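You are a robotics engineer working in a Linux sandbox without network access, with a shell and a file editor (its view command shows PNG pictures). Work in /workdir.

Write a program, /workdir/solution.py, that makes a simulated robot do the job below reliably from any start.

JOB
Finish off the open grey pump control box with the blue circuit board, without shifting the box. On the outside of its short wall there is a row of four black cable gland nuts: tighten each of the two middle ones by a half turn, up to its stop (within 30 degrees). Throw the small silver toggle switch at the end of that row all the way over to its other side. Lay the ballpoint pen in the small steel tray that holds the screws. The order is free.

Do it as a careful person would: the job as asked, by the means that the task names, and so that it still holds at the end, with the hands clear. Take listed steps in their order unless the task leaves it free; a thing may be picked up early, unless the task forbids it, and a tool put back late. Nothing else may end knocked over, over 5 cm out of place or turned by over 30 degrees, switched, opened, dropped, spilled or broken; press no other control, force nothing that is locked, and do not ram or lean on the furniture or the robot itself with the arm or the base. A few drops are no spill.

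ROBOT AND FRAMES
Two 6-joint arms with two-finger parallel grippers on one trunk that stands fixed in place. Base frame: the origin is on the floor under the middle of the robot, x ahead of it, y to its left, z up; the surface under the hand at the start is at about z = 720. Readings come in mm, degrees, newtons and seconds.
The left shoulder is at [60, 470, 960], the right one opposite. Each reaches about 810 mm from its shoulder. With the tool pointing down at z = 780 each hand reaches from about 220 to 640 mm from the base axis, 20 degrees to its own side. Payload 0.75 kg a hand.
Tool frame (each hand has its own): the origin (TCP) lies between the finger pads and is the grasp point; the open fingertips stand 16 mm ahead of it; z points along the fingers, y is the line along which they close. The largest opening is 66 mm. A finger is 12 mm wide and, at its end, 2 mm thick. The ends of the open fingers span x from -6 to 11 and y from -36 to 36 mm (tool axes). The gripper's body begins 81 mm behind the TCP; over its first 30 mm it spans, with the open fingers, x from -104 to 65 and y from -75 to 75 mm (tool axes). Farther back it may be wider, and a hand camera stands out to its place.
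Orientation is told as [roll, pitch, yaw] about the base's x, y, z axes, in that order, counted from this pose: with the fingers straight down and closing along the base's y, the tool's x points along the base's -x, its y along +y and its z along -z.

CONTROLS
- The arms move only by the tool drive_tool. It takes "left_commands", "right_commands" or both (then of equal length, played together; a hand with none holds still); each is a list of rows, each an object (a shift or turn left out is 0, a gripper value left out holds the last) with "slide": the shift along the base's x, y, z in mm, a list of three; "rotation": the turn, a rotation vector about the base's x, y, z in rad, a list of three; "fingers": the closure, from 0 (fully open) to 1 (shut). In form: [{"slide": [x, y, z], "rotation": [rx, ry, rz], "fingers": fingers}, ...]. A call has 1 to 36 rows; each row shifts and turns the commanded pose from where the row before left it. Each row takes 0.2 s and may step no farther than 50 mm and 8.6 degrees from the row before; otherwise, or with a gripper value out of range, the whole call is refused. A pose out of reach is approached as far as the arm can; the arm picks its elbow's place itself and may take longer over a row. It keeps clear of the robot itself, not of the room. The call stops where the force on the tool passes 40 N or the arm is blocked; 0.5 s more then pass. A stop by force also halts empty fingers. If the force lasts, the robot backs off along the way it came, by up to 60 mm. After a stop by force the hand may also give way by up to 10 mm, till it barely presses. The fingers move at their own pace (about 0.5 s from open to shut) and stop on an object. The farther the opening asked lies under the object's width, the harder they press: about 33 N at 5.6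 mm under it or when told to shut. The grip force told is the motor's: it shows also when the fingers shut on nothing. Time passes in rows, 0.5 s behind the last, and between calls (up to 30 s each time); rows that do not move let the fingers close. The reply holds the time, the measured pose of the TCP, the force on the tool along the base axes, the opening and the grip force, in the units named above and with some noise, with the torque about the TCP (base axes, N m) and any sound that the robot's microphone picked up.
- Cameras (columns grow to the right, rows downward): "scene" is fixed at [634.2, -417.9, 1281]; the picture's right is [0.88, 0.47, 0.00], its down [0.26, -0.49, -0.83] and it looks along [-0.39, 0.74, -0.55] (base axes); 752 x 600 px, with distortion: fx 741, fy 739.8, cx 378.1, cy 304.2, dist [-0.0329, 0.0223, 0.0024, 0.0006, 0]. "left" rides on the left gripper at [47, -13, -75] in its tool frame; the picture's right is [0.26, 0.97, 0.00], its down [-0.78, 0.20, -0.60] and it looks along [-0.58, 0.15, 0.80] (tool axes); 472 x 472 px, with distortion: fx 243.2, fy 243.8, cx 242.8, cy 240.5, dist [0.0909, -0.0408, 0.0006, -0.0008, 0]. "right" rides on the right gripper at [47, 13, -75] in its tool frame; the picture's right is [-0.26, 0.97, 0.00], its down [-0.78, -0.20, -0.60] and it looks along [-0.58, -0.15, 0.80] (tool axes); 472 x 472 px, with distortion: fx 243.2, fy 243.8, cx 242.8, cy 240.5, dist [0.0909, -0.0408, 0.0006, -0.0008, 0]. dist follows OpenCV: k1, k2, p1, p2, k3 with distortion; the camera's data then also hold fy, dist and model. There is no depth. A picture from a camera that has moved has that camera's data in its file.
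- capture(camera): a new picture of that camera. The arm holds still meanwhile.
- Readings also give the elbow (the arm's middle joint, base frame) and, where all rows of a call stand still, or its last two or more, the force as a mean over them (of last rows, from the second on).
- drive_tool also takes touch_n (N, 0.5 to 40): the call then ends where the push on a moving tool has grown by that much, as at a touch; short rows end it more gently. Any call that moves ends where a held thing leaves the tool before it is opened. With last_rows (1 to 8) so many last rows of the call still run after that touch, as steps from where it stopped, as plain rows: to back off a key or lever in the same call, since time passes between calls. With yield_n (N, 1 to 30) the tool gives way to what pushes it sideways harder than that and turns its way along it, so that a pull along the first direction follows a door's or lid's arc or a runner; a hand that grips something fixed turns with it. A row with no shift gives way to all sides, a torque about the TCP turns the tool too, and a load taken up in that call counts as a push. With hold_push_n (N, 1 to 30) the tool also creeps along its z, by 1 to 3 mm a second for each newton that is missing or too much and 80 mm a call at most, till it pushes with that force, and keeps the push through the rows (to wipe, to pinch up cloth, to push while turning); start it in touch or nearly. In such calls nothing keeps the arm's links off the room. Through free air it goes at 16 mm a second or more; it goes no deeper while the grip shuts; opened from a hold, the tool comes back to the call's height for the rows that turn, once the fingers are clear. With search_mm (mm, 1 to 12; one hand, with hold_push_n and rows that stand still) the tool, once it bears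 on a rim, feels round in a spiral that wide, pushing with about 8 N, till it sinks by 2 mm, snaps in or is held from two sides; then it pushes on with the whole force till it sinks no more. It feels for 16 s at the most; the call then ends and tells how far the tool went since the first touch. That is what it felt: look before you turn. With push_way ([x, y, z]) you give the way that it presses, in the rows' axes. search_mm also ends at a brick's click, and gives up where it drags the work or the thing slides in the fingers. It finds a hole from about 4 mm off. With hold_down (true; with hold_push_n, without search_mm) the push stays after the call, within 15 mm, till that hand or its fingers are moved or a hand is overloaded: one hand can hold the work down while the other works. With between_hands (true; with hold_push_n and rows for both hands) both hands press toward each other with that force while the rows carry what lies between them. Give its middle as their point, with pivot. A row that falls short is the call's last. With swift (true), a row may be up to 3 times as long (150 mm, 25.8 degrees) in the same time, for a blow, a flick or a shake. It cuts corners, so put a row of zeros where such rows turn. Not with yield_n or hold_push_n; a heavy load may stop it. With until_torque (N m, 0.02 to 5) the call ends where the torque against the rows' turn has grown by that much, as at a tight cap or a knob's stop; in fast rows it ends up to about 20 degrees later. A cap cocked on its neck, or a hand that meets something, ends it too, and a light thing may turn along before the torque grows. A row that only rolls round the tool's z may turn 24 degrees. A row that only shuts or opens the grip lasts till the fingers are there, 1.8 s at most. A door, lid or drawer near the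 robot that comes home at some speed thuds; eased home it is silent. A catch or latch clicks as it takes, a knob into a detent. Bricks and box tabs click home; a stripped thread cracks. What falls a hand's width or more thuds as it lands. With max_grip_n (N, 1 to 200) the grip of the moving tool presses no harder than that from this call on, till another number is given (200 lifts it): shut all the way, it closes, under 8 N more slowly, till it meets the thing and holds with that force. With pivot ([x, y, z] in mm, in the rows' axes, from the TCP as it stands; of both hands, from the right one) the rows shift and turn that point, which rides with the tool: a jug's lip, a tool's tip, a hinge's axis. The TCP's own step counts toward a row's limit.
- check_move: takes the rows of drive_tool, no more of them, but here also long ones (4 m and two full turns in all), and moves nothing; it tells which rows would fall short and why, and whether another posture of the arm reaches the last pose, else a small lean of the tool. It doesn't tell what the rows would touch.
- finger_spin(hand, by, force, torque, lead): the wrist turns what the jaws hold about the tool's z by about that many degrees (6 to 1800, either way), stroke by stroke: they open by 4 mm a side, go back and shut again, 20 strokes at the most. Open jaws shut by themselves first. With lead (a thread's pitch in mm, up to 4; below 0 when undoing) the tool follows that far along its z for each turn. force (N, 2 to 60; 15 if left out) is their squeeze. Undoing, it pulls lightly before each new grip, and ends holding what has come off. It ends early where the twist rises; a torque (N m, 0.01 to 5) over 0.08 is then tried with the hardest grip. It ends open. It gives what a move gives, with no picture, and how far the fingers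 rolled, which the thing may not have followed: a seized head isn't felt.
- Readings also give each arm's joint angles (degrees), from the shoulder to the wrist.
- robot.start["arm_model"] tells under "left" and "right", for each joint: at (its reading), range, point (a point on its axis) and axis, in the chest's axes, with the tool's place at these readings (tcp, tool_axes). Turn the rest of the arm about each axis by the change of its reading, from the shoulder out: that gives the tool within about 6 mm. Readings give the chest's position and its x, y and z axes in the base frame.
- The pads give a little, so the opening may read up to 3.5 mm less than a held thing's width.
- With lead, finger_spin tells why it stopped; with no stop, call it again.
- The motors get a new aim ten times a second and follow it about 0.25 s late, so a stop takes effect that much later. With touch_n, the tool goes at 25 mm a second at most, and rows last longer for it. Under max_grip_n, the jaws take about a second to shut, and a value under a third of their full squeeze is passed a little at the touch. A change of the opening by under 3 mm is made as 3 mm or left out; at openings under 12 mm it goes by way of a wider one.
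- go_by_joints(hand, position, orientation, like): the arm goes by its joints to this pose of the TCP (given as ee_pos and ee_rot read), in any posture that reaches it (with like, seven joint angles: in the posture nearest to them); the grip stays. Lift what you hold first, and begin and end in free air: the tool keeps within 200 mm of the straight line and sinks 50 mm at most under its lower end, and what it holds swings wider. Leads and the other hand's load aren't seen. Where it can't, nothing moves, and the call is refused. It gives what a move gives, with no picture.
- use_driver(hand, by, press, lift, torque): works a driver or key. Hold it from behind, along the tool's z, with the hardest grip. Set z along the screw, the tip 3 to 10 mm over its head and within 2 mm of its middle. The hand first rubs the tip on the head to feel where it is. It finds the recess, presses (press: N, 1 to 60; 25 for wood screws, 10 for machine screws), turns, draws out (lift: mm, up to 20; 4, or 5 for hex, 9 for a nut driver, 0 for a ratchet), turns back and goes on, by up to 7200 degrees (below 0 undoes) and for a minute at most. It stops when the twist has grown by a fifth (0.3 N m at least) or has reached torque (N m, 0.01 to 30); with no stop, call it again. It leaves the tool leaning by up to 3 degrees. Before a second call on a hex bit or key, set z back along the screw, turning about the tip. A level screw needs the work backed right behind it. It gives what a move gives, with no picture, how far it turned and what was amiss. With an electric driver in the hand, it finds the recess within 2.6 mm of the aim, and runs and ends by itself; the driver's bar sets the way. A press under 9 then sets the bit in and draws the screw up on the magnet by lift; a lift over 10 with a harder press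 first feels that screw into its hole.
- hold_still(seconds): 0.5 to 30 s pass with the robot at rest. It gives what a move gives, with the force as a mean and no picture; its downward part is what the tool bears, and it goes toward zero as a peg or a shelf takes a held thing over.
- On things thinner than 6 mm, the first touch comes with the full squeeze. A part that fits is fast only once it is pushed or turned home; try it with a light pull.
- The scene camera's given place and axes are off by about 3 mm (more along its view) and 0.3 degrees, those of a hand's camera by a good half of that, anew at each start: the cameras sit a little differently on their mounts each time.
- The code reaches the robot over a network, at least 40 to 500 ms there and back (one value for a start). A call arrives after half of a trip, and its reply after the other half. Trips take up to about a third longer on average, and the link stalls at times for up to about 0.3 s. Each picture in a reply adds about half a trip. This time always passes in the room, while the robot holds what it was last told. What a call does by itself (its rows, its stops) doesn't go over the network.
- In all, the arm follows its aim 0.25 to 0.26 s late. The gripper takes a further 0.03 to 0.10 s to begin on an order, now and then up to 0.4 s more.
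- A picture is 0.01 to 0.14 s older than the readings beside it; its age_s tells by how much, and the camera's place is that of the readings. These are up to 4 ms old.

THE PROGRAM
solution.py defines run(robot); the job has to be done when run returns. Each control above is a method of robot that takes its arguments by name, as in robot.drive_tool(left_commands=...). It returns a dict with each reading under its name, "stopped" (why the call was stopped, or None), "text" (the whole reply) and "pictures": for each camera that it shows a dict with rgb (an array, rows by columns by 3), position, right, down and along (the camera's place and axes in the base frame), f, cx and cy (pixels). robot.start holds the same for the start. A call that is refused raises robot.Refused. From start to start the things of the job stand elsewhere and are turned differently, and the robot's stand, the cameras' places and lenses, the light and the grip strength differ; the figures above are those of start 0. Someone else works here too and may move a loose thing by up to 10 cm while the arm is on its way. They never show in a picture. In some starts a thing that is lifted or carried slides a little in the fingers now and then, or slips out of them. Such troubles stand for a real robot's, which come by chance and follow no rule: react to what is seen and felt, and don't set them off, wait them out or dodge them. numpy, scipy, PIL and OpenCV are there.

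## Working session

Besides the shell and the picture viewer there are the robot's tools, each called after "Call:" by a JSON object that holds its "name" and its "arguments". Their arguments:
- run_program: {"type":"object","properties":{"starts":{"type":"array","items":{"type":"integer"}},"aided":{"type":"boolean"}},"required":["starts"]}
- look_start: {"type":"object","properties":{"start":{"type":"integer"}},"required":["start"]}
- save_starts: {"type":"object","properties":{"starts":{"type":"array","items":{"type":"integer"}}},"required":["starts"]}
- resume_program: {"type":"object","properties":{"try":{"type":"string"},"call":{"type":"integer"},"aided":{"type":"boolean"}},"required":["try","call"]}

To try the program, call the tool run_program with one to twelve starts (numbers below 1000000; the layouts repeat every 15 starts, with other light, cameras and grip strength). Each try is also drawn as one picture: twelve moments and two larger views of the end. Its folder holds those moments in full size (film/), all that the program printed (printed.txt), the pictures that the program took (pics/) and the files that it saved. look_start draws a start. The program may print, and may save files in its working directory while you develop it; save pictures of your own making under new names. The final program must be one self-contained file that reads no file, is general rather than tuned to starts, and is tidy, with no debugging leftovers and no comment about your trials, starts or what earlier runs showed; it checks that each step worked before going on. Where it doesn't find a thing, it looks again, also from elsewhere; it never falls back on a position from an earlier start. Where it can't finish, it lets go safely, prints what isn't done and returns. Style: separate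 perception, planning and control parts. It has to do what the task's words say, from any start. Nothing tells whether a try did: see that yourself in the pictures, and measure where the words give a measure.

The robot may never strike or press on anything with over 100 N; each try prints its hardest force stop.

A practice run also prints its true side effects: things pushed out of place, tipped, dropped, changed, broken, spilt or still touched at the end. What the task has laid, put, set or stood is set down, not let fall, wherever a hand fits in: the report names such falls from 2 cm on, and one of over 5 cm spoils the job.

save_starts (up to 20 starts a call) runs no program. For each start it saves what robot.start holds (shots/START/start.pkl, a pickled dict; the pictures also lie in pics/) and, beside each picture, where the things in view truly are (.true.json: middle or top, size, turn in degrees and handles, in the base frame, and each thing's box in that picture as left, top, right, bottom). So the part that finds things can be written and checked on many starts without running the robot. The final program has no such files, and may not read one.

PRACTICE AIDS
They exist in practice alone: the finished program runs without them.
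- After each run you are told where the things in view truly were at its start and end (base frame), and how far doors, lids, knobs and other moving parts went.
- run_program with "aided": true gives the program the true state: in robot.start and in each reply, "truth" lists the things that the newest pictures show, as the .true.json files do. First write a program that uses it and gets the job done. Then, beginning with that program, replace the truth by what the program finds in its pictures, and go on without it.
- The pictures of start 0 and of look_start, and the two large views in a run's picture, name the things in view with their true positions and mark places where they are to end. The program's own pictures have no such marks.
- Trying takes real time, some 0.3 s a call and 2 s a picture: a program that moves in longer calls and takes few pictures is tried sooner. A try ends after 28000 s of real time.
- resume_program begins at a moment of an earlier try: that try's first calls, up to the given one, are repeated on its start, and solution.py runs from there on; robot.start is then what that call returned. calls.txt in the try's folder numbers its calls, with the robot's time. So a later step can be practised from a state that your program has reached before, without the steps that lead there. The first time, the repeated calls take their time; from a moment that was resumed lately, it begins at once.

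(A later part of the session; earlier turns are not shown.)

```bash
cd /workdir && wc -l src/*.py && grep -n "^def \|^class \|^[A-Z_]* = \|^# " solution.py | head -220
```

```text
  218 src/a_geometry.py
  210 src/b_edges.py
  147 src/c_models.py
  197 src/d_things.py
  151 src/e_estimate.py
  211 src/f_planning.py
  108 src/g_penplan.py
  266 src/h_control.py
  346 src/j_job.py
 1854 total
23:class StepFailed(Exception):
27:# ======================================================================================
28:# Geometry
29:# ======================================================================================
31:ORIGIN = np.zeros(3)
33:HANDS = ("left", "right")
34:BENCH_Z = 720.0
37:def unit(v):
42:def wrap(angle, period=360.0):
46:def shift(vector):
52:def turn(rotation_vector):
58:def inverse(pose):
65:def apply(pose, points):
69:def nudged(pose, step, centre):
74:def step_between(pose, other, centre):
81:def poses_between(start, end, centre, count):
87:class Kinematics:
146:# The hand, in the tool frame.  A finger is a wedge that widens from its tip backwards.
147:FULL_OPENING = 66.0
148:TIPS = np.array([3.4, 0.0, 16.15])
149:HAND_BLOCKS = (((-28, 28), (-75, 75), (-103, -81)),     # finger rail
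153:PLATFORM = ((-400, 175), (-650, 650), (775, 835))       # the robot's top plate, in the base frame
156:def finger_section(side, opening, back):
163:# The box.  Origin: on the gland wall, on the axis of the largest gland; x into the box, z up.
164:# stop_angle tells where a flat of the nut faces at its stop, clockwise from the top.
166:GLANDS = (Gland("first gland nut", -30.9, 11.1, 17.2, 17.4, 23.7, 6.5, None),
171:GLAND_HEIGHT = 47.0
174:TOGGLE_PIVOT = np.array([-10.5, 78.7, 11.0])
179:def gland_slices(gland):
187:def toggle_lever(position):
192:# The tray.  Origin: in the middle of its rim; y along its long sides, x towards the screws' heads.
194:SCREW_ROWS = (-34.5, -11.5, 11.5, 34.5)
195:SCREW_SHANKS = ((-16, 11), (-42, 42), (-16, -8))
196:SCREW_HEADS = ((11, 23), (-42, 42), (-16, -3))
198:# The pen.  Origin: in the middle of its axis; x from the point to the button.
199:PEN_RADIUS = 5.0
200:PEN_PROFILE = np.array([(-67, 0.9), (-54.4, 4.3), (-52.7, 4.6), (-21.3, 4.6), (15, 4.9), (59.5, 3.7),
202:PEN_HALF_LENGTH = 69.0
205:HEIGHTS = {"box": BENCH_Z + GLAND_HEIGHT, "tray": BENCH_Z + TRAY_HEIGHT, "pen": BENCH_Z + PEN_RADIUS}
208:def pen_rests():
221:# ======================================================================================
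222:# Perception: outlines in pictures
223:# ======================================================================================
225:# Points on the edges of a model, the edges' directions there, and for each point whether the
226:# picture is known to grow brighter towards the edge's left.
232:def joined(outlines):
236:def subset(outline, keep):
240:def straight_edge(start, end, count, signed=True):
245:def arc(centre, radius, first, last, count):
253:class Picture:
335:def fit_outline(picture, model, centre, expected, spread, guess, reaches):
364:def likely_cameras(picture, model, centre, expected, spread, count):
399:BENCH_CELL = 2.0
400:BENCH_GRID = np.stack(np.meshgrid(np.arange(120, 900, BENCH_CELL), np.arange(-560, 560, BENCH_CELL),
404:def search_bench(picture, camera, outline, height, yaws, count):
431:# ======================================================================================
432:# Perception: the fingers and the box
433:# ======================================================================================
435:GLAND_ROW = np.array([-12.0, 20.0, 0.0])
438:def finger_outline(picture, _camera):
451:def ring(gland, out, radius, angles):
458:def gland_bodies(gland):
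470:def silhouettes(picture, camera, groups):
496:def in_sight(eye, points, glands):
508:def wall_outline(eye):
520:def gland_outline(picture, camera):
524:def box_outline(picture, camera):
528:def nut_angle(picture, camera, gland):
559:LEVER_POSITIONS = np.linspace(1.2 * DOWN, 1.2 * UP, 25)
562:def lever_evidence(picture, camera):
578:# ======================================================================================
579:# Perception: things on the bench
580:# ======================================================================================
582:def rim_outline(_picture=None, _camera=None):
600:def tray_outline(_picture=None, _camera=None):
609:def pen_surface(camera, along, across):
617:def pen_outline(_picture=None, camera=shift(500 * Z_AXIS)):
630:def pen_levels(picture, camera, along, across):
636:def barrel_contrast(picture, camera):
642:def sleeve_contrast(picture, camera):
657:def pen_likeness(picture, camera, x, y, yaw):
682:def heads_side(picture, camera):
693:def box_places(picture, camera):
704:def tray_places(picture, camera):
708:def pen_places(picture, camera):
714:def is_box(_picture, match):
720:def is_tray(picture, match):
729:def pen_evidence(picture, match):
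733:def is_pen(picture, match):
737:def has_pen_colours(picture, camera):
742:def well_inside(pen):
747:def pen_in_tray(picture, camera):
760:def seen_grip(picture, mount, grip):
766:# How a thing is found: its likeliest places in an overview and the score that leaves little
767:# doubt; its outline, the point that matters most, the grey in which its edges show best, and
768:# the test of a close match.
770:MODELS = {"box": Model(box_places, 0.41, box_outline, GLAND_ROW, lambda picture: picture, is_box),
775:# ======================================================================================
776:# Perception: one estimate of the arms' errors and the things' places
777:# ======================================================================================
779:class Estimate:
906:def best_match(picture, model, centre, expected, spread):
919:def find_mount(picture, told_tool):
926:# ======================================================================================
927:# Planning
928:# ======================================================================================
930:CLUTTER_HEIGHT = 16.0   # of the flat things on the bench, which the hand's body must pass over
932:SIDE_ROLL = {"left": 90, "right": -90}   # fingers one above the other, camera on the arm's own side
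933:# Where the left hand looks over the bench from: x, y, heading and dip; the right hand mirrors it.
934:SURVEY = ((200, 140, 0, 90), (360, 140, 0, 88), (380, 140, 0, 66), (240, 260, 0, 90), (200, 60, -25, 90))
941:def attitude(heading, dip, roll):
947:def hand_points(opening):
957:def _outside(excess):
961:def gap_to_block(points, block):
966:def gap_to_rod(points, pose, discs):
974:def gap_to_lever(points, position):
978:def nut_grip(gland, upright, angle):
993:def grip_angle(tool):
998:def nut_press(upright):
1003:def nut_opening(gland):
1007:class Planner:
1138:CARRY_LIFT = 35.0   # the pen travels low, just clear of the things on the bench
1139:HANDOVER_X = 300.0  # from here outwards either hand has room beside the robot's plate
1143:# grip is the tool in the pen's frame, release the pen in the tray's frame as the fingers open.
1147:def pen_grip(heading, rake, lean):
1154:def gap_in_tray(points):
1163:def yaw_and_roll(pose):
1167:class PenPlanner:
1245:# ======================================================================================
1246:# Control
1247:# ======================================================================================
1249:class Arm:
1414:class Rig:
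1511:# ======================================================================================
1512:# The job
1513:# ======================================================================================
1515:HALF_TURN = 180.0
1516:OVERTURN = 20.0      # by which the fingers slip on round a nut that has met its stop
1517:NUT_SQUEEZE = 3.0    # newtons: enough to turn a nut, too little to drag the box
1518:PEN_SQUEEZE = 25.0
1519:ATTEMPTS = 6
1522:def best_hand(plan):
1530:def required(plan):
1536:def view_wall(rig, arm, point, distance, dip, aside=0):
1545:def close_in(rig, arm, tool, standoff, opening=None):
1554:class NutTurner:
1636:class ToggleThrower:
1686:class PenMover:
1840:def run(robot):
```

```bash
cd /workdir && sed -n 144,220p solution.py && sed -n 578,925p solution.py
```

```text
# The hand, in the tool frame.  A finger is a wedge that widens from its tip backwards.
FULL_OPENING = 66.0
TIPS = np.array([3.4, 0.0, 16.15])
HAND_BLOCKS = (((-28, 28), (-75, 75), (-103, -81)),     # finger rail
               ((-108, -35), (-22, 22), (-135, -95)),   # bracket
               ((30, 65), (-28, 28), (-100, -72)),      # camera
               ((-40, 40), (-40, 40), (-240, -105)))    # wrist
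PLATFORM = ((-400, 175), (-650, 650), (775, 835))       # the robot's top plate, in the base frame


def finger_section(side, opening, back):
    """The four corners of a finger's cross-section, so far back from its tip."""
    return np.array([[x, side * (opening / 2 + y), TIPS[2] - back]
                     for x in (-1.46 - 0.356 * back, 8.23 + 0.206 * back)
                     for y in (0.097 * back, 2.83 + 0.413 * back)])


# The box.  Origin: on the gland wall, on the axis of the largest gland; x into the box, z up.
# stop_angle tells where a flat of the nut faces at its stop, clockwise from the top.
Gland = namedtuple("Gland", "name y flange_radius flats hex_end length nose_radius stop_angle")
GLANDS = (Gland("first gland nut", -30.9, 11.1, 17.2, 17.4, 23.7, 6.5, None),
          Gland("large middle gland nut", 0.0, 19.15, 31.0, 22.4, 32.1, 10.6, 21.0),
          Gland("small middle gland nut", 35.8, 15.0, 24.0, 19.5, 27.0, 8.7, 8.0),
          Gland("last gland nut", 60.6, 10.8, 16.6, 17.0, 22.4, 5.7, None))
FLANGE_THICKNESS, HEX_START = 4.3, 8.4
GLAND_HEIGHT = 47.0
RIM_Z, RIM_X, RIM_Y, RIM_WIDTH = 31.4, (-1.85, 278.2), (-64.5, 114.5), 5.35
BOSS_RADIUS, BOSS_HOLE_RADIUS = 11.0, 2.3
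TOGGLE_PIVOT = np.array([-10.5, 78.7, 11.0])
TOGGLE_LENGTH, TOGGLE_RADIUS, TOGGLE_THROW, TOGGLE_BUSH_RADIUS = 22.0, 2.7, 25.0, 9.0
UP, DOWN = 1, -1


def gland_slices(gland):
    """Discs that enclose a gland: from and to how far out of the wall, and how wide."""
    dome = np.linspace(gland.hex_end, gland.length, 4)
    radii = gland.nose_radius + (gland.flats / 2 - gland.nose_radius) * np.array([1.0, 0.9, 0.6])
    return [(0, FLANGE_THICKNESS, gland.flange_radius), (HEX_START, gland.hex_end, 0.577 * gland.flats),
            *zip(dome, dome[1:], radii)]


def toggle_lever(position):
    """The lever's pose when thrown UP or DOWN; it runs from the pivot along its z."""
    return shift(TOGGLE_PIVOT) @ turn(Y_AXIS * (position * TOGGLE_THROW - 90))


# The tray.  Origin: in the middle of its rim; y along its long sides, x towards the screws' heads.
TRAY_HALF_SIZE, TRAY_CORNER_RADIUS, TRAY_HEIGHT, TRAY_SHEET = np.array([45.0, 55.0]), 13.0, 16.0, 1.5
SCREW_ROWS = (-34.5, -11.5, 11.5, 34.5)
SCREW_SHANKS = ((-16, 11), (-42, 42), (-16, -8))
SCREW_HEADS = ((11, 23), (-42, 42), (-16, -3))

# The pen.  Origin: in the middle of its axis; x from the point to the button.
PEN_RADIUS = 5.0
PEN_PROFILE = np.array([(-67, 0.9), (-54.4, 4.3), (-52.7, 4.6), (-21.3, 4.6), (15, 4.9), (59.5, 3.7),
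                        (60, 2.1), (69, 2.1)])
PEN_HALF_LENGTH = 69.0
PEN_RING, PEN_SLEEVE = (-54.4, -52.7), (-52.7, -21.3)   # a bright ring, then black rubber

HEIGHTS = {"box": BENCH_Z + GLAND_HEIGHT, "tray": BENCH_Z + TRAY_HEIGHT, "pen": BENCH_Z + PEN_RADIUS}


def pen_rests():
    """The pen's poses in the tray, which is too short for it.

    One end lies on the floor beside the screws, and the other leans on the far rim.
    """
    for side, heading in itertools.product((-1, 1), (0, 180)):
        floor = np.array([-29.0, -45.0 * side, TRAY_SHEET + 2 - TRAY_HEIGHT])
        way = unit([-4.0, TRAY_HALF_SIZE[1] * side, PEN_RADIUS] - floor)
        yaw, rise = np.degrees([np.arctan2(way[1], way[0]), np.arcsin(way[2])])
        yield (shift(floor + PEN_HALF_LENGTH * way) @ turn(Z_AXIS * yaw) @ turn(Y_AXIS * -rise)
               @ turn(Z_AXIS * heading))


# ======================================================================================
# Perception: things on the bench
# ======================================================================================

def rim_outline(_picture=None, _camera=None):
    """The bright rim of the box round its gland end, with the bosses in the corners."""
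    edges = []
    for side, y in zip((-1, 1), RIM_Y):
        boss = np.array([RIM_X[0] + BOSS_RADIUS, y - side * BOSS_RADIUS, RIM_Z])
        facing = side * 135
        edges += [arc(boss, BOSS_RADIUS - 0.5, facing - 45, facing + 45, 8),
                  arc(boss, BOSS_RADIUS - 1, facing + 125, facing + 235, 12),
                  arc(boss, BOSS_HOLE_RADIUS, 360, 30, 12)]
        for inset, sense in ((0, -side), (RIM_WIDTH, side)):
            ends = [[x, y - side * inset, RIM_Z] for x in (boss[0] + BOSS_RADIUS, 110)]
            edges.append(straight_edge(*ends[::sense], 18))
    for inset, sense in ((0, -1), (RIM_WIDTH, 1)):
        ends = [[RIM_X[0] + inset, y, RIM_Z] for y in np.add(RIM_Y, [2 * BOSS_RADIUS, -2 * BOSS_RADIUS])]
        edges.append(straight_edge(*ends[::sense], 30))
    return joined(edges)


def tray_outline(_picture=None, _camera=None):
    """The rim of the tray, which is colder in colour than the wood round it."""
    corners = [arc(np.r_[(TRAY_HALF_SIZE - TRAY_CORNER_RADIUS) * signs, 0], TRAY_CORNER_RADIUS,
                   90 - 90 * k, -90 * k, 9)
               for k, signs in enumerate(((1, 1), (1, -1), (-1, -1), (-1, 1)))]
    return joined(corners + [straight_edge(one.points[-1], other.points[0], 24)
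                             for one, other in zip(corners, corners[1:] + corners[:1])])


def pen_surface(camera, along, across):
    """Points on the side of the pen that faces the camera, or beside the pen."""
    along, across = (part[..., None] for part in np.broadcast_arrays(along, across))
    towards = unit(camera[:3, 3] * [0, 1, 1])
    bulge = np.sqrt(np.maximum(np.interp(along, *PEN_PROFILE.T) ** 2 - across ** 2, 0))
    return along * X_AXIS + across * np.cross(towards, X_AXIS) + bulge * towards


def pen_outline(_picture=None, camera=shift(500 * Z_AXIS)):
    """The pen's flanks, which are dark up to the barrel, and the ends of its ring and sleeve."""
    def edge(points, signed):
        return Outline(points, unit(np.gradient(points, axis=0)), np.broadcast_to(signed, len(points)))

    along = np.r_[-65:-55:2, -51:-22:1.5, -18:58:4, 63, 67]
    edges = [edge(pen_surface(camera, along, side * np.interp(along, *PEN_PROFILE.T))[::side],
                  along[::side] < PEN_SLEEVE[1]) for side in (-1, 1)]
    edges += [edge(pen_surface(camera, x, np.linspace(3, -3, count)[::sense]), True)
              for x, sense, count in ((PEN_RING[0], 1, 8), (PEN_RING[1], -1, 8), (PEN_SLEEVE[1], 1, 20))]
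    return joined(edges + [edge(pen_surface(camera, PEN_HALF_LENGTH, np.linspace(-1, 1, 3)), False)])


def pen_levels(picture, camera, along, across):
    """The logarithm of the brightness over the pen, one row for each place along it."""
    points = pen_surface(camera, np.array(along, float)[:, None], np.array(across, float))
    return np.log(10 + picture.brightness(picture.project(camera, points)))


def barrel_contrast(picture, camera):
    """The strength of the light and dark stripes that run along the pen's shiny barrel."""
    levels = pen_levels(picture, camera, range(-10, 56, 2), range(-7, 8))
    return np.ptp(np.median(levels - levels.mean(1, keepdims=True), axis=0))


def sleeve_contrast(picture, camera):
    """By how much the pen's sleeve is darker than the least bright of the four things round it."""
    def levels(along, across):
        return pen_levels(picture, camera, along, across).mean(1)

    core, length = np.linspace(-2.5, 2.5, 6), np.arange(PEN_SLEEVE[0] + 4, PEN_SLEEVE[1] - 3)
    sleeve = levels(length, core)
    ring = levels(np.arange(-2, 2.1, 0.5) + np.mean(PEN_RING), core).max()
    cone = levels(PEN_RING[0] - np.arange(2, 5), core).min()
    barrel = levels(PEN_SLEEVE[1] + np.arange(3, 14), core).mean()
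    sides = [np.median(levels(length, side * np.arange(6, 9)) - sleeve) for side in (-1, 1)]
    return min(ring - sleeve[:6].mean(), 2 * (ring - cone), barrel - sleeve[-8:].mean(),
               np.mean(sides) + min(sides))


def pen_likeness(picture, camera, x, y, yaw):
    """How much a grey streak looks like the pen: ends on the wood, a black grip, a light barrel.

    Gives the place near by at which the score is highest.
    """
    along, across = np.meshgrid(np.arange(-110.0, 111), np.arange(-19.0, 20))
    body = np.clip(np.interp(along, *PEN_PROFILE.T, -9, -9) + 1.5 - np.abs(across), 0, 2)
    shading = body * np.where(along < PEN_SLEEVE[1], 1, np.abs(across) / 8 - 0.3)

    def correlation(patch, template):
        relief = np.median(patch[np.abs(across[:, 0]) > 8], axis=0) - patch
        return cv2.matchTemplate(relief, template[3:-3, 20:-20].astype(np.float32), cv2.TM_CCOEFF_NORMED)

    pose = shift([x, y, HEIGHTS["pen"]]) @ turn(Z_AXIS * yaw)
    pixels = picture.project(camera, apply(pose, np.stack([along, across, 0 * along], axis=-1)))
    patch = np.log(12 + cv2.remap(picture.rgb, pixels.astype(np.float32), None, cv2.INTER_LINEAR))
    warmth, light = patch[..., 0] - patch[..., 2], patch.mean(2)
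    _, score, _, (column, row) = cv2.minMaxLoc(correlation(warmth, body) + correlation(light, shading))
    axis = np.s_[row + 14:row + 19, column:column + 181]
    step = np.median(light[axis].max(0)[75:135]) - np.median(light[axis].max(0)[38:66])
    blueness = max(0, -0.05 - np.median(warmth[axis][:, 30:150]))
    score = (score * np.clip(0.5 + step, 0, 1) - 3 * blueness) * picture.shows(pixels[axis]).mean()
    return Place(score, *apply(pose, [column - 20, row - 3, 0])[:2], yaw)


def heads_side(picture, camera):
    """1 if the screws' heads lie towards the tray's x, else -1: the side whose pattern repeats."""
    strengths = []
    for side in (-1, 1):
        y, across, x = np.meshgrid(SCREW_ROWS, np.arange(-10.0, 11), side * np.arange(16.0, 23), indexing="ij")
        points = np.stack([x, y + across, 0 * x - 8], axis=-1)
        levels = np.log(10 + picture.brightness(picture.project(camera, points))).mean(2)
        strengths.append(np.median(levels - levels.mean(1, keepdims=True), axis=0).std())
    return 1 if strengths[1] > strengths[0] else -1


def box_places(picture, camera):
    """Rims, ranked by how well they fit and by whether the glands stand beside them."""
    places, spread = [], np.diag(np.square([5, 5, 5, 1.5, 1.5, 2]))
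    for score, x, y, yaw in search_bench(picture, camera, rim_outline(), HEIGHTS["box"], np.arange(-90, 91, 2.5), 6):
        guess = inverse(shift([x, y, HEIGHTS["box"]]) @ turn(Z_AXIS * yaw)) @ camera
        rim = fit_outline(picture, rim_outline, GLAND_ROW, guess, spread, guess, (4, 3, 2, 2))
        glands = fit_outline(picture, gland_outline, GLAND_ROW, rim.camera, spread / 25, rim.camera, (2, 2))
        places.append(Place((score + rim.support + 2 * glands.support) / 4, x, y, yaw))
    return sorted(places, reverse=True)


def tray_places(picture, camera):
    return search_bench(picture.by_warmth(), camera, tray_outline(), HEIGHTS["tray"], range(0, 180, 4), 2)


def pen_places(picture, camera):
    streaks = search_bench(picture.by_warmth(), camera, pen_outline(), HEIGHTS["pen"], range(0, 180, 3), 90)
    return sorted((max(pen_likeness(picture, camera, x, y, yaw + flip) for flip in (0, 180))
                   for _, x, y, yaw in streaks), reverse=True)[:2]


def is_box(_picture, match):
    """Close up, where the hand shades and hides the glands, a weaker match will do."""
    distance = np.linalg.norm(match.camera[:3, 3] - GLAND_ROW)
    return match.support > np.interp(distance, [110, 200], [0.28, 0.42])


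def is_tray(picture, match):
    """A weak match counts unless the picture shows the tray clearly somewhere else."""
    if not 0.35 < match.support < 0.7:
        return match.support >= 0.7
    middle = BENCH_GRID.mean((0, 1))
    place = tray_places(picture, shift([*middle, HEIGHTS["tray"]]) @ match.camera)[0]
    return place.score < MODELS["tray"].clear_score or np.linalg.norm(middle - place[1:3]) < 15


def pen_evidence(picture, match):
    return match.support + sleeve_contrast(picture, match.camera)


def is_pen(picture, match):
    return match.support > 0.4 and pen_evidence(picture, match) > 0.48


def has_pen_colours(picture, camera):
    """Tells the pen from other things with like edges; all of it has to show."""
    return pen_likeness(picture, shift(HEIGHTS["pen"] * Z_AXIS) @ camera, 0, 0, 0).score > 0.4


def well_inside(pen):
    """Whether a pen, given in the tray's frame, has its middle well inside the rim."""
    return np.all(np.abs(pen[:2, 3]) < TRAY_HALF_SIZE - 12)


def pen_in_tray(picture, camera):
    """Whether a picture of the tray from above shows the pen in it, laid or fallen."""
    middle = BENCH_GRID.mean((0, 1))
    dark_end, spread = subset(pen_outline(), pen_outline().signed), np.diag(np.square([9, 7, 4, 0.5, 6, 6]))
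    streaks = search_bench(picture, shift([*middle, 0]) @ camera, dark_end, 0, range(0, 360, 5), 15)
    guesses = [turn(Z_AXIS * flip) @ rest for flip in (0, 180) for rest in pen_rests()]
    guesses += [shift([x - middle[0], y - middle[1], 0]) @ turn(Z_AXIS * yaw) for _, x, y, yaw in streaks]
    matches = (best_match(picture, pen_outline, ORIGIN, inverse(guess) @ camera, spread)
               for guess in guesses if well_inside(guess))
    return any(well_inside(camera @ inverse(match.camera)) and pen_evidence(picture, match) > 0.7
               and barrel_contrast(picture, match.camera) > 0.28 for match in matches)


def seen_grip(picture, mount, grip):
    """The tool in the frame of the pen that it holds, which may have slid from the given grip."""
    match = best_match(picture, pen_outline, ORIGIN, grip @ mount, np.diag(np.square([6, 0.7, 2, 0.3, 5, 1])))
    return match.camera @ inverse(mount) if pen_evidence(picture, match) > 0.6 else grip


# How a thing is found: its likeliest places in an overview and the score that leaves little
# doubt; its outline, the point that matters most, the grey in which its edges show best, and
# the test of a close match.
Model = namedtuple("Model", "places clear_score outline centre prepare convinces")
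MODELS = {"box": Model(box_places, 0.41, box_outline, GLAND_ROW, lambda picture: picture, is_box),
          "tray": Model(tray_places, 0.48, tray_outline, ORIGIN, lambda picture: picture.by_warmth(), is_tray),
          "pen": Model(pen_places, 1.1, pen_outline, ORIGIN, lambda picture: picture, is_pen)}


# ======================================================================================
# Perception: one estimate of the arms' errors and the things' places
# ======================================================================================

class Estimate:
    """A Kalman filter over the arms' reading errors, the scene camera and the things.

    Per arm it keeps six joint offsets and a small free error of the tool; per thing x, y, z
    and yaw.  Each fitted outline ties a camera to a thing.
    """

    ARM_SPREAD = [1.0, 1.5, 2.0, 3.0, 3.0, 3.0, 1.5, 1.5, 1.5, 0.4, 0.4, 0.4]

    def __init__(self, kinematics):
        self.kinematics = kinematics
        self.slots = {"left": np.arange(0, 12), "right": np.arange(12, 24), "scene": np.arange(24, 30),
                      "box": np.arange(30, 34), "tray": np.arange(34, 38), "pen": np.arange(38, 42)}
        self.state = np.zeros(42)
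        self.covariance = np.diag(np.square(self.ARM_SPREAD * 2 + [4, 4, 4, 0.4, 0.4, 0.4] + [1] * 12))
        self.found = set()
        self.mounts = {}
        self.last_joints = {}

    def loosen(self, name, spread):
        self.covariance[self.slots[name], self.slots[name]] += np.square(spread)

    def turn_round(self, thing):
        self.state[self.slots[thing][3]] += 180

    def note_posture(self, hand, joints):
        """An arm's errors drift as its posture changes."""
        travel = np.linalg.norm(joints - self.last_joints.get(hand, joints))
        self.last_joints[hand] = joints
        drift = np.sqrt(0.02 + travel / 60)
        self.loosen(hand, np.r_[drift * np.array([0.1, 0.1, 0.15, 0.6, 0.5, 0.5]),
                                np.full(3, 0.4 + 0.6 * drift), np.full(3, 0.1)])

    def pose(self, thing, state=None):
        values = (self.state if state is None else state)[self.slots[thing]]
        return shift(values[:3]) @ turn(Z_AXIS * values[3])

    def tool(self, hand, joints, state=None):
        """Where the tool truly is when the joints read so."""
        errors = (self.state if state is None else state)[self.slots[hand]]
        tool = self.kinematics[hand].tool(joints + errors[:6])
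        return nudged(tool, errors[6:], tool[:3, 3])

    def joints(self, hand, tool):
        """What the joints must read for the tool truly to be there; None if out of reach."""
        errors = self.state[self.slots[hand]]
        joints = self.kinematics[hand].joints(nudged(tool, -errors[6:], tool[:3, 3]))
        return None if joints is None else joints - errors[:6]

    def camera(self, picture, thing=None, state=None):
        """The pose of a picture's camera, in the base frame or in that of a thing."""
        state = self.state if state is None else state
        if picture.name == "scene":
            camera = nudged(picture.told_pose, state[self.slots["scene"]], picture.told_pose[:3, 3])
        else:
            camera = self.tool(picture.name, picture.joints, state) @ self.mounts[picture.name]
        return camera if thing is None else inverse(self.pose(thing, state)) @ camera

    def _slopes(self, picture, thing, centre, state):
        camera = self.camera(picture, thing, state)
        slopes = np.zeros((6, len(state)))
        for slot in np.r_[self.slots[picture.name], self.slots[thing]]:
            trial = state.copy()
            trial[slot] += 0.01
            slopes[:, slot] = step_between(camera, self.camera(picture, thing, trial), centre) / 0.01
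        return camera, slopes

    def expect(self, picture, thing, centre):
        """The camera's pose in the thing's frame, with its covariance."""
        camera, slopes = self._slopes(picture, thing, centre, self.state)
        return camera, slopes @ self.covariance @ slopes.T

    def absorb(self, picture, thing, centre, match):
        """Take over a match that was fitted against expect()."""
        state = self.state
        for _ in range(4):
            camera, slopes = self._slopes(picture, thing, centre, state)
            spread = slopes @ self.covariance @ slopes.T
            gain = self.covariance @ slopes.T @ np.linalg.inv(spread)
            state = self.state + gain @ (step_between(camera, match.camera, centre)
                                         + slopes @ (state - self.state))
        remaining = np.linalg.inv(np.linalg.inv(spread) + match.information)
        self.covariance = self.covariance - gain @ (spread - remaining) @ gain.T
        self.covariance = (self.covariance + self.covariance.T) / 2
        self.state = state

    def observe(self, picture, thing):
        """Match a thing near where it is expected and take that over; None if it is not there.

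        A larger miss than the arm's errors can explain means that the thing has been moved.
        """
        model = MODELS[thing]
        expected, spread = self.expect(picture, thing, model.centre)
        match = best_match(model.prepare(picture), model.outline, model.centre, expected, spread)
        if not model.convinces(picture, match):
            return None
        if match.strain > 9 or np.linalg.norm(step_between(expected, match.camera, model.centre)[:3]) > 20:
            self.loosen(thing, [60, 60, 0, 15])
            match = fit_outline(model.prepare(picture), model.outline, model.centre,
                                *self.expect(picture, thing, model.centre), match.camera, (3, 2, 2))
        self.absorb(picture, thing, model.centre, match)
        return match

    def orient_pen(self, picture):
        """Turn the pen end for end if it matches a picture better that way."""
        def evidence():
            return pen_evidence(picture, best_match(picture, pen_outline, ORIGIN, *self.expect(picture, "pen", ORIGIN)))

        as_supposed = evidence()
        self.turn_round("pen")
        if evidence() < as_supposed:
            self.turn_round("pen")

    def suppose(self, thing, place, picture):
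        """Start afresh with a thing at a place where an overview seems to show it."""
        slots, model = self.slots[thing], MODELS[thing]
        self.found.add(thing)
        self.state[slots] = place.x, place.y, HEIGHTS[thing], place.yaw
        self.covariance[slots, :] = self.covariance[:, slots] = 0
        self.loosen(thing, [40, 40, 0.5, 8])
        expected, spread = self.expect(picture, thing, model.centre)
        outline = rim_outline if thing == "box" else model.outline
        match = fit_outline(model.prepare(picture), outline, model.centre, expected, spread, expected, (3, 2, 2))
        self.absorb(picture, thing, model.centre, match)
        self.loosen(thing, [3, 3, 0, 1])


def best_match(picture, model, centre, expected, spread):
    """Fit from the expected pose and from the likeliest others; refine the best supported."""
    def fit(guess):
        return fit_outline(picture, model, centre, expected, spread, guess, (5, 3, 2, 2))

    def merit(match):
        return match.support - 0.002 * match.strain

    guesses = [expected] + likely_cameras(picture, model, centre, expected, spread, 5)
    leaders = sorted(map(fit, guesses), key=merit)[-2:]
    return max(leaders + [fit(match.camera) for match in leaders], key=merit)


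def find_mount(picture, told_tool):
    """How the hand camera sits on the tool, from the outline of the open fingers."""
    told = inverse(told_tool) @ picture.told_pose
    spread = np.diag(np.square([2.5, 2.5, 2.5, 0.3, 0.3, 0.3]))
    return best_match(picture, finger_outline, TIPS, told, spread)
```

```bash
cd /workdir && sed -n 1136,1510p solution.py
```

```text
PEN_OPENING, PEN_RELEASE, PEN_STANDOFF = 26, 17, 45.0
CARRY_LIFT = 35.0   # the pen travels low, just clear of the things on the bench
HANDOVER_X = 300.0  # from here outwards either hand has room beside the robot's plate

Pick = namedtuple("Pick", "merit grip lean")
Lay = namedtuple("Lay", "merit pen")
# grip is the tool in the pen's frame, release the pen in the tray's frame as the fingers open.
Errand = namedtuple("Errand", "merit grip way release")


def pen_grip(heading, rake, lean):
    """The tool in the pen's frame, raked along it and leant about it, its tips on the bench."""
    tool = turn(X_AXIS * lean) @ turn(Y_AXIS * rake) @ attitude(heading, 90, 0) @ shift(-TIPS)
    lowest = apply(tool, hand_points(round(2 * PEN_RADIUS))[0])[:, 2].min()
    return tool @ shift(Z_AXIS * (lowest + PEN_RADIUS) / -tool[2, 2])


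def gap_in_tray(points):
    """How far points stand above the tray's floor, walls and screws."""
    heights = np.where(np.any(np.abs(points[:, :2]) > TRAY_HALF_SIZE - 5, axis=1), 0, TRAY_SHEET - TRAY_HEIGHT)
    for block in (SCREW_SHANKS, SCREW_HEADS):
        low, high = np.transpose(block)
        heights[np.all((points > low - 2) & (points < high + 2), axis=1, where=[True, True, False])] = high[2]
    return np.min(points[:, 2] - heights)


def yaw_and_roll(pose):
    return np.degrees([np.arctan2(pose[1, 0], pose[0, 0]), np.arctan2(pose[2, 1], pose[2, 2])])


class PenPlanner:
    """Chooses how one hand takes the pen, carries it and lays it down."""

    def __init__(self, planner, hand):
        self.planner, self.estimate, self.hand = planner, planner.estimate, hand

    def _ease(self, tools, grip):
        """A merit for the reach and the room that these poses leave; None if either is too small."""
        freedom = min(self.planner.freedom(self.hand, tool) for tool in tools)
        if freedom < 2 * JOINT_RESERVE:
            return None
        pen = apply(inverse(grip), np.linspace(-X_AXIS, X_AXIS, 15) * PEN_HALF_LENGTH)
        room = min(self.planner.clearance(tool, PEN_OPENING, "bench") for tool in tools)
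        if room < 6 or min(self.planner.gap(apply(tool, pen)) for tool in tools) < 2 * PEN_RADIUS:
            return None
        return 2 * min(freedom, 14) + 2 * min(room, 20)

    def picks(self):
        """For each attitude of the hand, the grip nearest to the pen's middle that there is room for."""
        pen = self.estimate.pose("pen")
        outwards = np.sign(pen[0, 0]) * X_AXIS
        for heading, rake, lean in itertools.product((0, 180), range(-50, 51, 10), range(-24, 25, 6)):
            central = pen_grip(heading, rake, lean)
            for offset in (0, 8, 16):
                grip = shift(offset * outwards) @ central
                if (ease := self._ease([pen @ grip, pen @ grip @ shift(-PEN_STANDOFF * Z_AXIS)], grip)) is not None:
                    off_sleeve = max(0, (grip @ self.estimate.mounts[self.hand])[0, 3])
                    yield Pick(ease - 0.015 * rake ** 2 - 0.15 * lean ** 2 - 0.15 * off_sleeve - offset, grip, lean)
                    break

    def lays(self, pick):
        tray, fingers = self.estimate.pose("tray"), hand_points(PEN_RELEASE)[0]
        for rest, lean in itertools.product(pen_rests(), range(-36, 37, 12)):
            pen = rest @ turn(X_AXIS * (lean - pick.lean))
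            ease = self._ease([tray @ pen @ pick.grip], pick.grip)
            if ease is not None:
                drop = max(1.5, 2 - gap_in_tray(apply(pen @ pick.grip, fingers)))
                yield Lay(ease - 0.01 * lean ** 2 - 2 * drop + 10 * rest[2, 0], shift(drop * Z_AXIS) @ pen)

    def handovers(self, pick):
        """As a last resort, a place on the bench halfway to the tray, for the other hand to go on from."""
        pen, tray = self.estimate.pose("pen"), self.estimate.pose("tray")
        half = (tray - pen)[:3, 3] * [0.5, 0.5, 0]
        place = shift(half + X_AXIS * max(0, HANDOVER_X - pen[0, 3] - half[0])) @ pen
        if np.linalg.norm(half) > 2 * PEN_HALF_LENGTH and self._ease([place @ pick.grip], pick.grip) is not None:
            yield Lay(-1000, inverse(tray) @ place)

    def carry(self, grip, start, end):
        """Tool poses that take the pen, level, from over one pose to over another; None if none do."""
        (first_yaw, first_roll), (last_yaw, last_roll) = yaw_and_roll(start), yaw_and_roll(end)
        short_way = wrap(last_yaw - first_yaw)
        for swivel in (short_way, short_way - 360 * np.sign(short_way)):
            count = int(max(np.linalg.norm((end - start)[:2, 3]) / 12, abs(swivel) / 4, 3))
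            stations = np.linspace([*start[:2, 3], first_yaw, first_roll],
                                   [*end[:2, 3], first_yaw + swivel, last_roll], count + 1)
            tools = [shift([x, y, HEIGHTS["pen"] + CARRY_LIFT]) @ turn(Z_AXIS * yaw) @ turn(X_AXIS * roll) @ grip
                     for x, y, yaw, roll in stations]
            if self._ease(tools, grip) is not None:
                return tools
        return None

    def lookouts(self, errand):
        """Poses at the end of the way from which the camera sees past the fingers to the tray."""
        forward = unit(errand.way[-1][:3, 0] * [1, 1, 0])
        tools = [shift(step * forward) @ errand.way[-1] for step in (-40, 0, 40)]
        return [tool for tool in tools if self._ease([tool], errand.grip) is not None]

    def errand(self):
        """The best pick and lay with a way between them; None if this hand has none."""
        pen, tray = self.estimate.pose("pen"), self.estimate.pose("tray")
        pairs = [(pick.merit + lay.merit, pick.grip, lay.pen)
                 for pick in self.picks() for lay in (*self.lays(pick), *self.handovers(pick))]
        for merit, grip, release in sorted(pairs, key=lambda pair: -pair[0]):
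            if way := self.carry(grip, pen, tray @ release):
                return Errand(merit, grip, way, release)
        return None


# ======================================================================================
# Control
# ======================================================================================

class Arm:
    """Moves one arm along paths of joint readings, allowing for the joints' sag and friction.

    drive_tool only takes steps from its own commanded pose, which it does not tell; aim is the
    estimate of that pose, refined by where free moves end.
    """

    MAX_ROWS = 36
    FRICTION = np.array([0.14, 1.14, 0.45, 0.16, 0.24, 0.09])   # by which a moving joint trails
    SOFTNESS = np.array([0.0, 0.182, 0.042, 0.35, 0.31, 0.0])   # sag per leverage of the hand's weight

    def __init__(self, rig, hand):
        self.rig, self.hand = rig, hand
        self.kinematics = rig.estimate.kinematics[hand]
        self.guess_aim()

    def reading(self, name):
        return np.array(self.rig.readings[f"{self.hand}_{name}"], float)

    def opening(self):
        return float(self.reading("gripper_width"))

    def told_tool(self):
        pose = shift(self.reading("ee_pos"))
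        pose[:3, :3] = Rotation.from_euler("xyz", self.reading("ee_rot"), degrees=True).as_matrix()
        return pose @ turn(180 * Y_AXIS)

    def joints(self):
        """The joint readings, sharpened by the finer reading of the tool's position."""
        joints = np.delete(self.reading("joint angles"), 2)
        slopes = self.kinematics.jacobian(joints)[:3]
        miss = self.reading("ee_pos") - self.kinematics.tool(joints)[:3, 3]
        return joints + slopes.T @ np.linalg.solve(slopes @ slopes.T + 20 * np.eye(3), miss)

    def tool(self):
        return self.rig.estimate.tool(self.hand, self.joints())

    def tips(self):
        return apply(self.tool(), TIPS)

    def _sag(self, joints):
        return -self.SOFTNESS * self.kinematics.jacobian(joints, -0.7 * self.kinematics.hand * Z_AXIS)[2]

    def _aim_slopes(self, joints):
        """Shift (base axes) and turn (tool axes) of the aim per degree of each joint."""
        slopes = self.kinematics.jacobian(joints)
        return np.vstack([slopes[:3], self.aim[:3, :3].T @ slopes[3:]])

    def guess_aim(self):
        joints = self.joints()
        self.aim = self.kinematics.tool(joints - 0.7 * self._sag(joints))
        spread = self._aim_slopes(joints) * (0.3 * self.FRICTION + 0.12)
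        self.aim_covariance = spread @ spread.T

    def _learn_aim(self, goal, moved):
        """A Kalman step from how far the joints that moved have missed their goal."""
        slopes = np.linalg.inv(self._aim_slopes(goal))[moved]
        jitter = np.diag(np.square([0.65] * 3 + [0.15] * 3))
        self.aim_covariance += 0.06 * jitter
        spread = slopes @ (self.aim_covariance + jitter) @ slopes.T + 0.15 ** 2 * np.eye(len(slopes))
        gain = self.aim_covariance @ slopes.T @ np.linalg.inv(spread)
        step = gain @ np.clip(self.joints() - goal, -2, 2)[moved]
        self.aim = shift(step[:3]) @ self.aim @ turn(step[3:])
        self.aim_covariance -= gain @ slopes @ self.aim_covariance

    def _drive(self, aims, opening, **options):
        """Send poses as rows; whether all of them were played."""
        rows = []
        for aim in aims:
            step = step_between(self.aim, aim, self.aim[:3, 3]).round(6)
            parts = int(max(np.linalg.norm(step[:3]) / 45, np.linalg.norm(step[3:]) / 8)) + 1
            row = {"slide": (step[:3] / parts).tolist(), "rotation": np.radians(step[3:] / parts).tolist()}
            if opening is not None:
                row["fingers"] = float(np.clip(1 - opening / FULL_OPENING, 0, 1))
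            rows += [row] * parts
            self.aim = aim
        for first in range(0, len(rows), self.MAX_ROWS):
            commands = {f"{self.hand}_commands": rows[first:first + self.MAX_ROWS]}
            self.rig.readings = self.rig.robot.drive_tool(**commands, **options)
            if self.rig.readings["stopped"] or "out of reach" in self.rig.readings["text"]:
                self.guess_aim()
                return False
        return True

    def follow(self, path, opening=None, free=True, press=ORIGIN):
        """Pass through joint readings, one a row, and end with no joint pulling on its friction.

        press shifts the aim on the way, so that the soft arm pushes lightly in that direction.
        """
        start, goal = self.joints(), path[-1]
        changes = np.diff(np.vstack([start, path]), axis=0)
        headings = np.sign(changes) * (np.abs(changes).sum(0) > 0.04)
        leads = [joints + self.FRICTION * heading for joints, heading in zip(path, headings)]
        aims = [joints - self._sag(joints) for joints in leads + leads[-1:] * 3 + [goal]]
        if min(self.kinematics.range_left(aim) for aim in aims) < 0:
            raise StepFailed(f"the {self.hand} arm would meet a joint's limit")
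        *way, end = map(self.kinematics.tool, aims)
        arrived = self._drive([shift(press) @ aim for aim in way] + [end], opening)
        moved = headings[-1] * np.sum(changes[-3:], axis=0) > 0.3
        if free and arrived and moved.any():
            self._learn_aim(goal, moved)
        return arrived

    def trace(self, tools, opening=None, free=True):
        """Pass through true poses, one a row."""
        path = [self.rig.estimate.joints(self.hand, tool) for tool in tools]
        if any(joints is None for joints in path):
            raise StepFailed(f"the {self.hand} arm does not reach")
        return self.follow(path, opening, free)

    def relax(self):
        """Stop pressing on whatever the hand touches."""
        self.follow([self.joints()])

    def move(self, tool, opening=None, pace=8.0, free=True):
        """Take the fingertips along a straight line to a true pose, by pace mm a row."""
        step = step_between(self.tool(), tool, self.tips())
        rows = int(max(np.linalg.norm(step[:3]), 3 * np.linalg.norm(step[3:])) / pace) + 1
        return self.trace(poses_between(self.tool(), tool, self.tips(), rows), opening, free)

    def swing(self, joints, opening=None):
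        """Go to a posture with all joints moving evenly."""
        start = self.joints()
        travel = np.linalg.norm((self.kinematics.tool(joints) - self.kinematics.tool(start))[:3, 3])
        rows = int(max(travel / 20, np.abs(joints - start).max() / 5)) + 2
        ease = (1 - np.cos(np.linspace(0, np.pi, rows + 1)[1:])) / 2
        return self.follow(start + ease[:, None] * (joints - start), opening)

    def travel(self, tool, opening=None):
        """Go to a true pose by a route that is clear."""
        for posture in self.rig.planner.route(self.hand, self.joints(), tool, max(self.opening(), opening or 0)):
            if not self.swing(posture, opening):
                raise StepFailed(f"the {self.hand} arm was stopped on its way")

    def roll_towards(self, tool, **options):
        """Turn the hand about the line from wrist to fingertips, which moves no large joint."""
        angle = step_between(self.tool(), tool, self.tips())[3:] @ tool[:3, 2]
        start = self.kinematics.tool(self.joints())
        axis = unit(start[:3, :3] @ (TIPS + self.kinematics.hand * Z_AXIS))
        angles = np.linspace(0, angle, int(abs(angle) / 5) + 2)[1:]
        return self.follow([self.kinematics.joints(nudged(start, np.r_[0, 0, 0, a * axis], apply(start, TIPS)))
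                            for a in angles], **options)

    def settle(self, tool, tolerance=1.0, tries=8):
        """Correct small misses of the fingertips, with as few large joints as will do."""
        weights = np.kron(np.diag([1.0, 0.35]), tool[:3, :3].T) * np.c_[[1, 1, 0.7, 1, 1, 1]]
        for attempt in range(tries + 1):
            miss = weights @ step_between(self.tool(), tool, self.tips())
            if np.linalg.norm(miss) < tolerance or attempt == tries:
                return np.linalg.norm(miss) < 2 * tolerance
            joints = self.joints()
            slopes = weights @ self.kinematics.jacobian(joints, TIPS)
            for used in ([3, 4, 5], [0, 3, 4, 5], [2, 3, 4, 5], [1, 3, 4, 5], [0, 2, 3, 4, 5], range(6)):
                change = np.linalg.lstsq(slopes[:, used], miss, rcond=None)[0]
                if np.linalg.norm(slopes[:, used] @ change - miss) < 0.7 * tolerance:
                    break
            joints[used] += change
            self.follow([joints])

    def grip(self, opening, force=None):
        options = {} if force is None else {"max_grip_n": force}
        self._drive([self.aim] * 2, opening, **options)
        return self.opening()


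class Rig:
    """The robot with its newest readings, its two arms, the shared estimate and the planner."""

    def __init__(self, robot):
        self.robot, self.readings = robot, robot.start
        self.estimate = Estimate({hand: Kinematics(robot.start, hand) for hand in HANDS})
        self.planner = Planner(self.estimate)
        self.arms = {hand: Arm(self, hand) for hand in HANDS}
        for hand in HANDS:
            self.capture(hand)
        scene = self.capture("scene")
        for thing, model in MODELS.items():
            place = model.places(scene, self.estimate.camera(scene))[0]
            if place.score > model.clear_score:
                self.estimate.suppose(thing, place, scene)

    def capture(self, name):
        data = self.robot.capture(camera=name)["pictures"][name]
        if name == "scene":
            return Picture(name, data)
        arm = self.arms[name]
        picture = Picture(name, data, arm.joints(), arm.opening())
        self.estimate.note_posture(name, picture.joints)
        if name not in self.estimate.mounts:
            self.estimate.mounts[name] = find_mount(picture, arm.told_tool()).camera
        picture.cover_fingers(self.estimate.mounts[name])
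        return picture

    def park(self, hand):
        """Raise a hand in front of its own shoulder, out of the other's way."""
        arm = self.arms[hand]
        place = arm.kinematics.shoulder * [1, 0.9, 1] + [240, 0, 90]
        if np.linalg.norm(arm.tool()[:3, 3] - place) > 40:
            arm.travel(shift(place) @ attitude(0, 90, 0))

    def take(self, hand):
        """This hand's arm, with the other one parked."""
        self.park(HANDS[1 - HANDS.index(hand)])
        return self.arms[hand]

    def recover(self):
        """After a failure, trust less in what was learnt of the arms."""
        for hand, arm in self.arms.items():
            arm.guess_aim()
            self.estimate.loosen(hand, 0.5 * np.array(Estimate.ARM_SPREAD))

    def look(self, name, thing, needed=True):
        """Correct the estimate from a camera's picture of a thing.

        Gives the picture and its camera in the thing's frame; None if the thing is not made
        out and the look is not needed.
        """
        picture = self.capture(name)
        if match := self.estimate.observe(picture, thing):
            return picture, match.camera
        if needed:
            raise StepFailed(f"the {thing} is not seen where it should be")
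        return None

    def _overviews(self):
        """Pictures of the bench: the scene camera's, then the hands' from several places."""
        for hand in HANDS:
            self.park(hand)
        yield self.capture("scene")
        for (x, y, heading, dip), (hand, side) in itertools.product(SURVEY, zip(HANDS, (1, -1))):
            tool = shift([x, side * y, BENCH_Z + 290]) @ attitude(side * heading, dip, 0)
            if self.planner.freedom(hand, tool) > JOINT_RESERVE:
                self.take(hand).travel(tool, FULL_OPENING)
                yield self.capture(hand)

    def _guesses(self, thing):
        """Put a thing's estimate at one likely place after another, and leave it at the likeliest."""
        if thing in self.estimate.found:
            yield
        sightings, tried = [], []
        for picture in self._overviews():
            places = MODELS[thing].places(picture, self.estimate.camera(picture))[:2]
            sightings += [(place, picture) for place in places]
            if places[0].score > MODELS[thing].clear_score:
                yield self.estimate.suppose(thing, places[0], picture)
        sightings.sort(key=lambda sighting: -sighting[0].score)
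        for place, picture in sightings:
            if len(tried) < 8 and all(np.hypot(place.x - other.x, place.y - other.y) > 25 for other in tried):
                tried.append(place)
                yield self.estimate.suppose(thing, place, picture)
        self.estimate.suppose(thing, *sightings[0])

    def find(self, thing, confirm):
        """Search for a thing until confirm(), a closer look, succeeds; gives what that gives."""
        for _ in self._guesses(thing):
            try:
                return confirm()
            except StepFailed:
                continue
        raise StepFailed(f"the {thing} is not found within reach")
```

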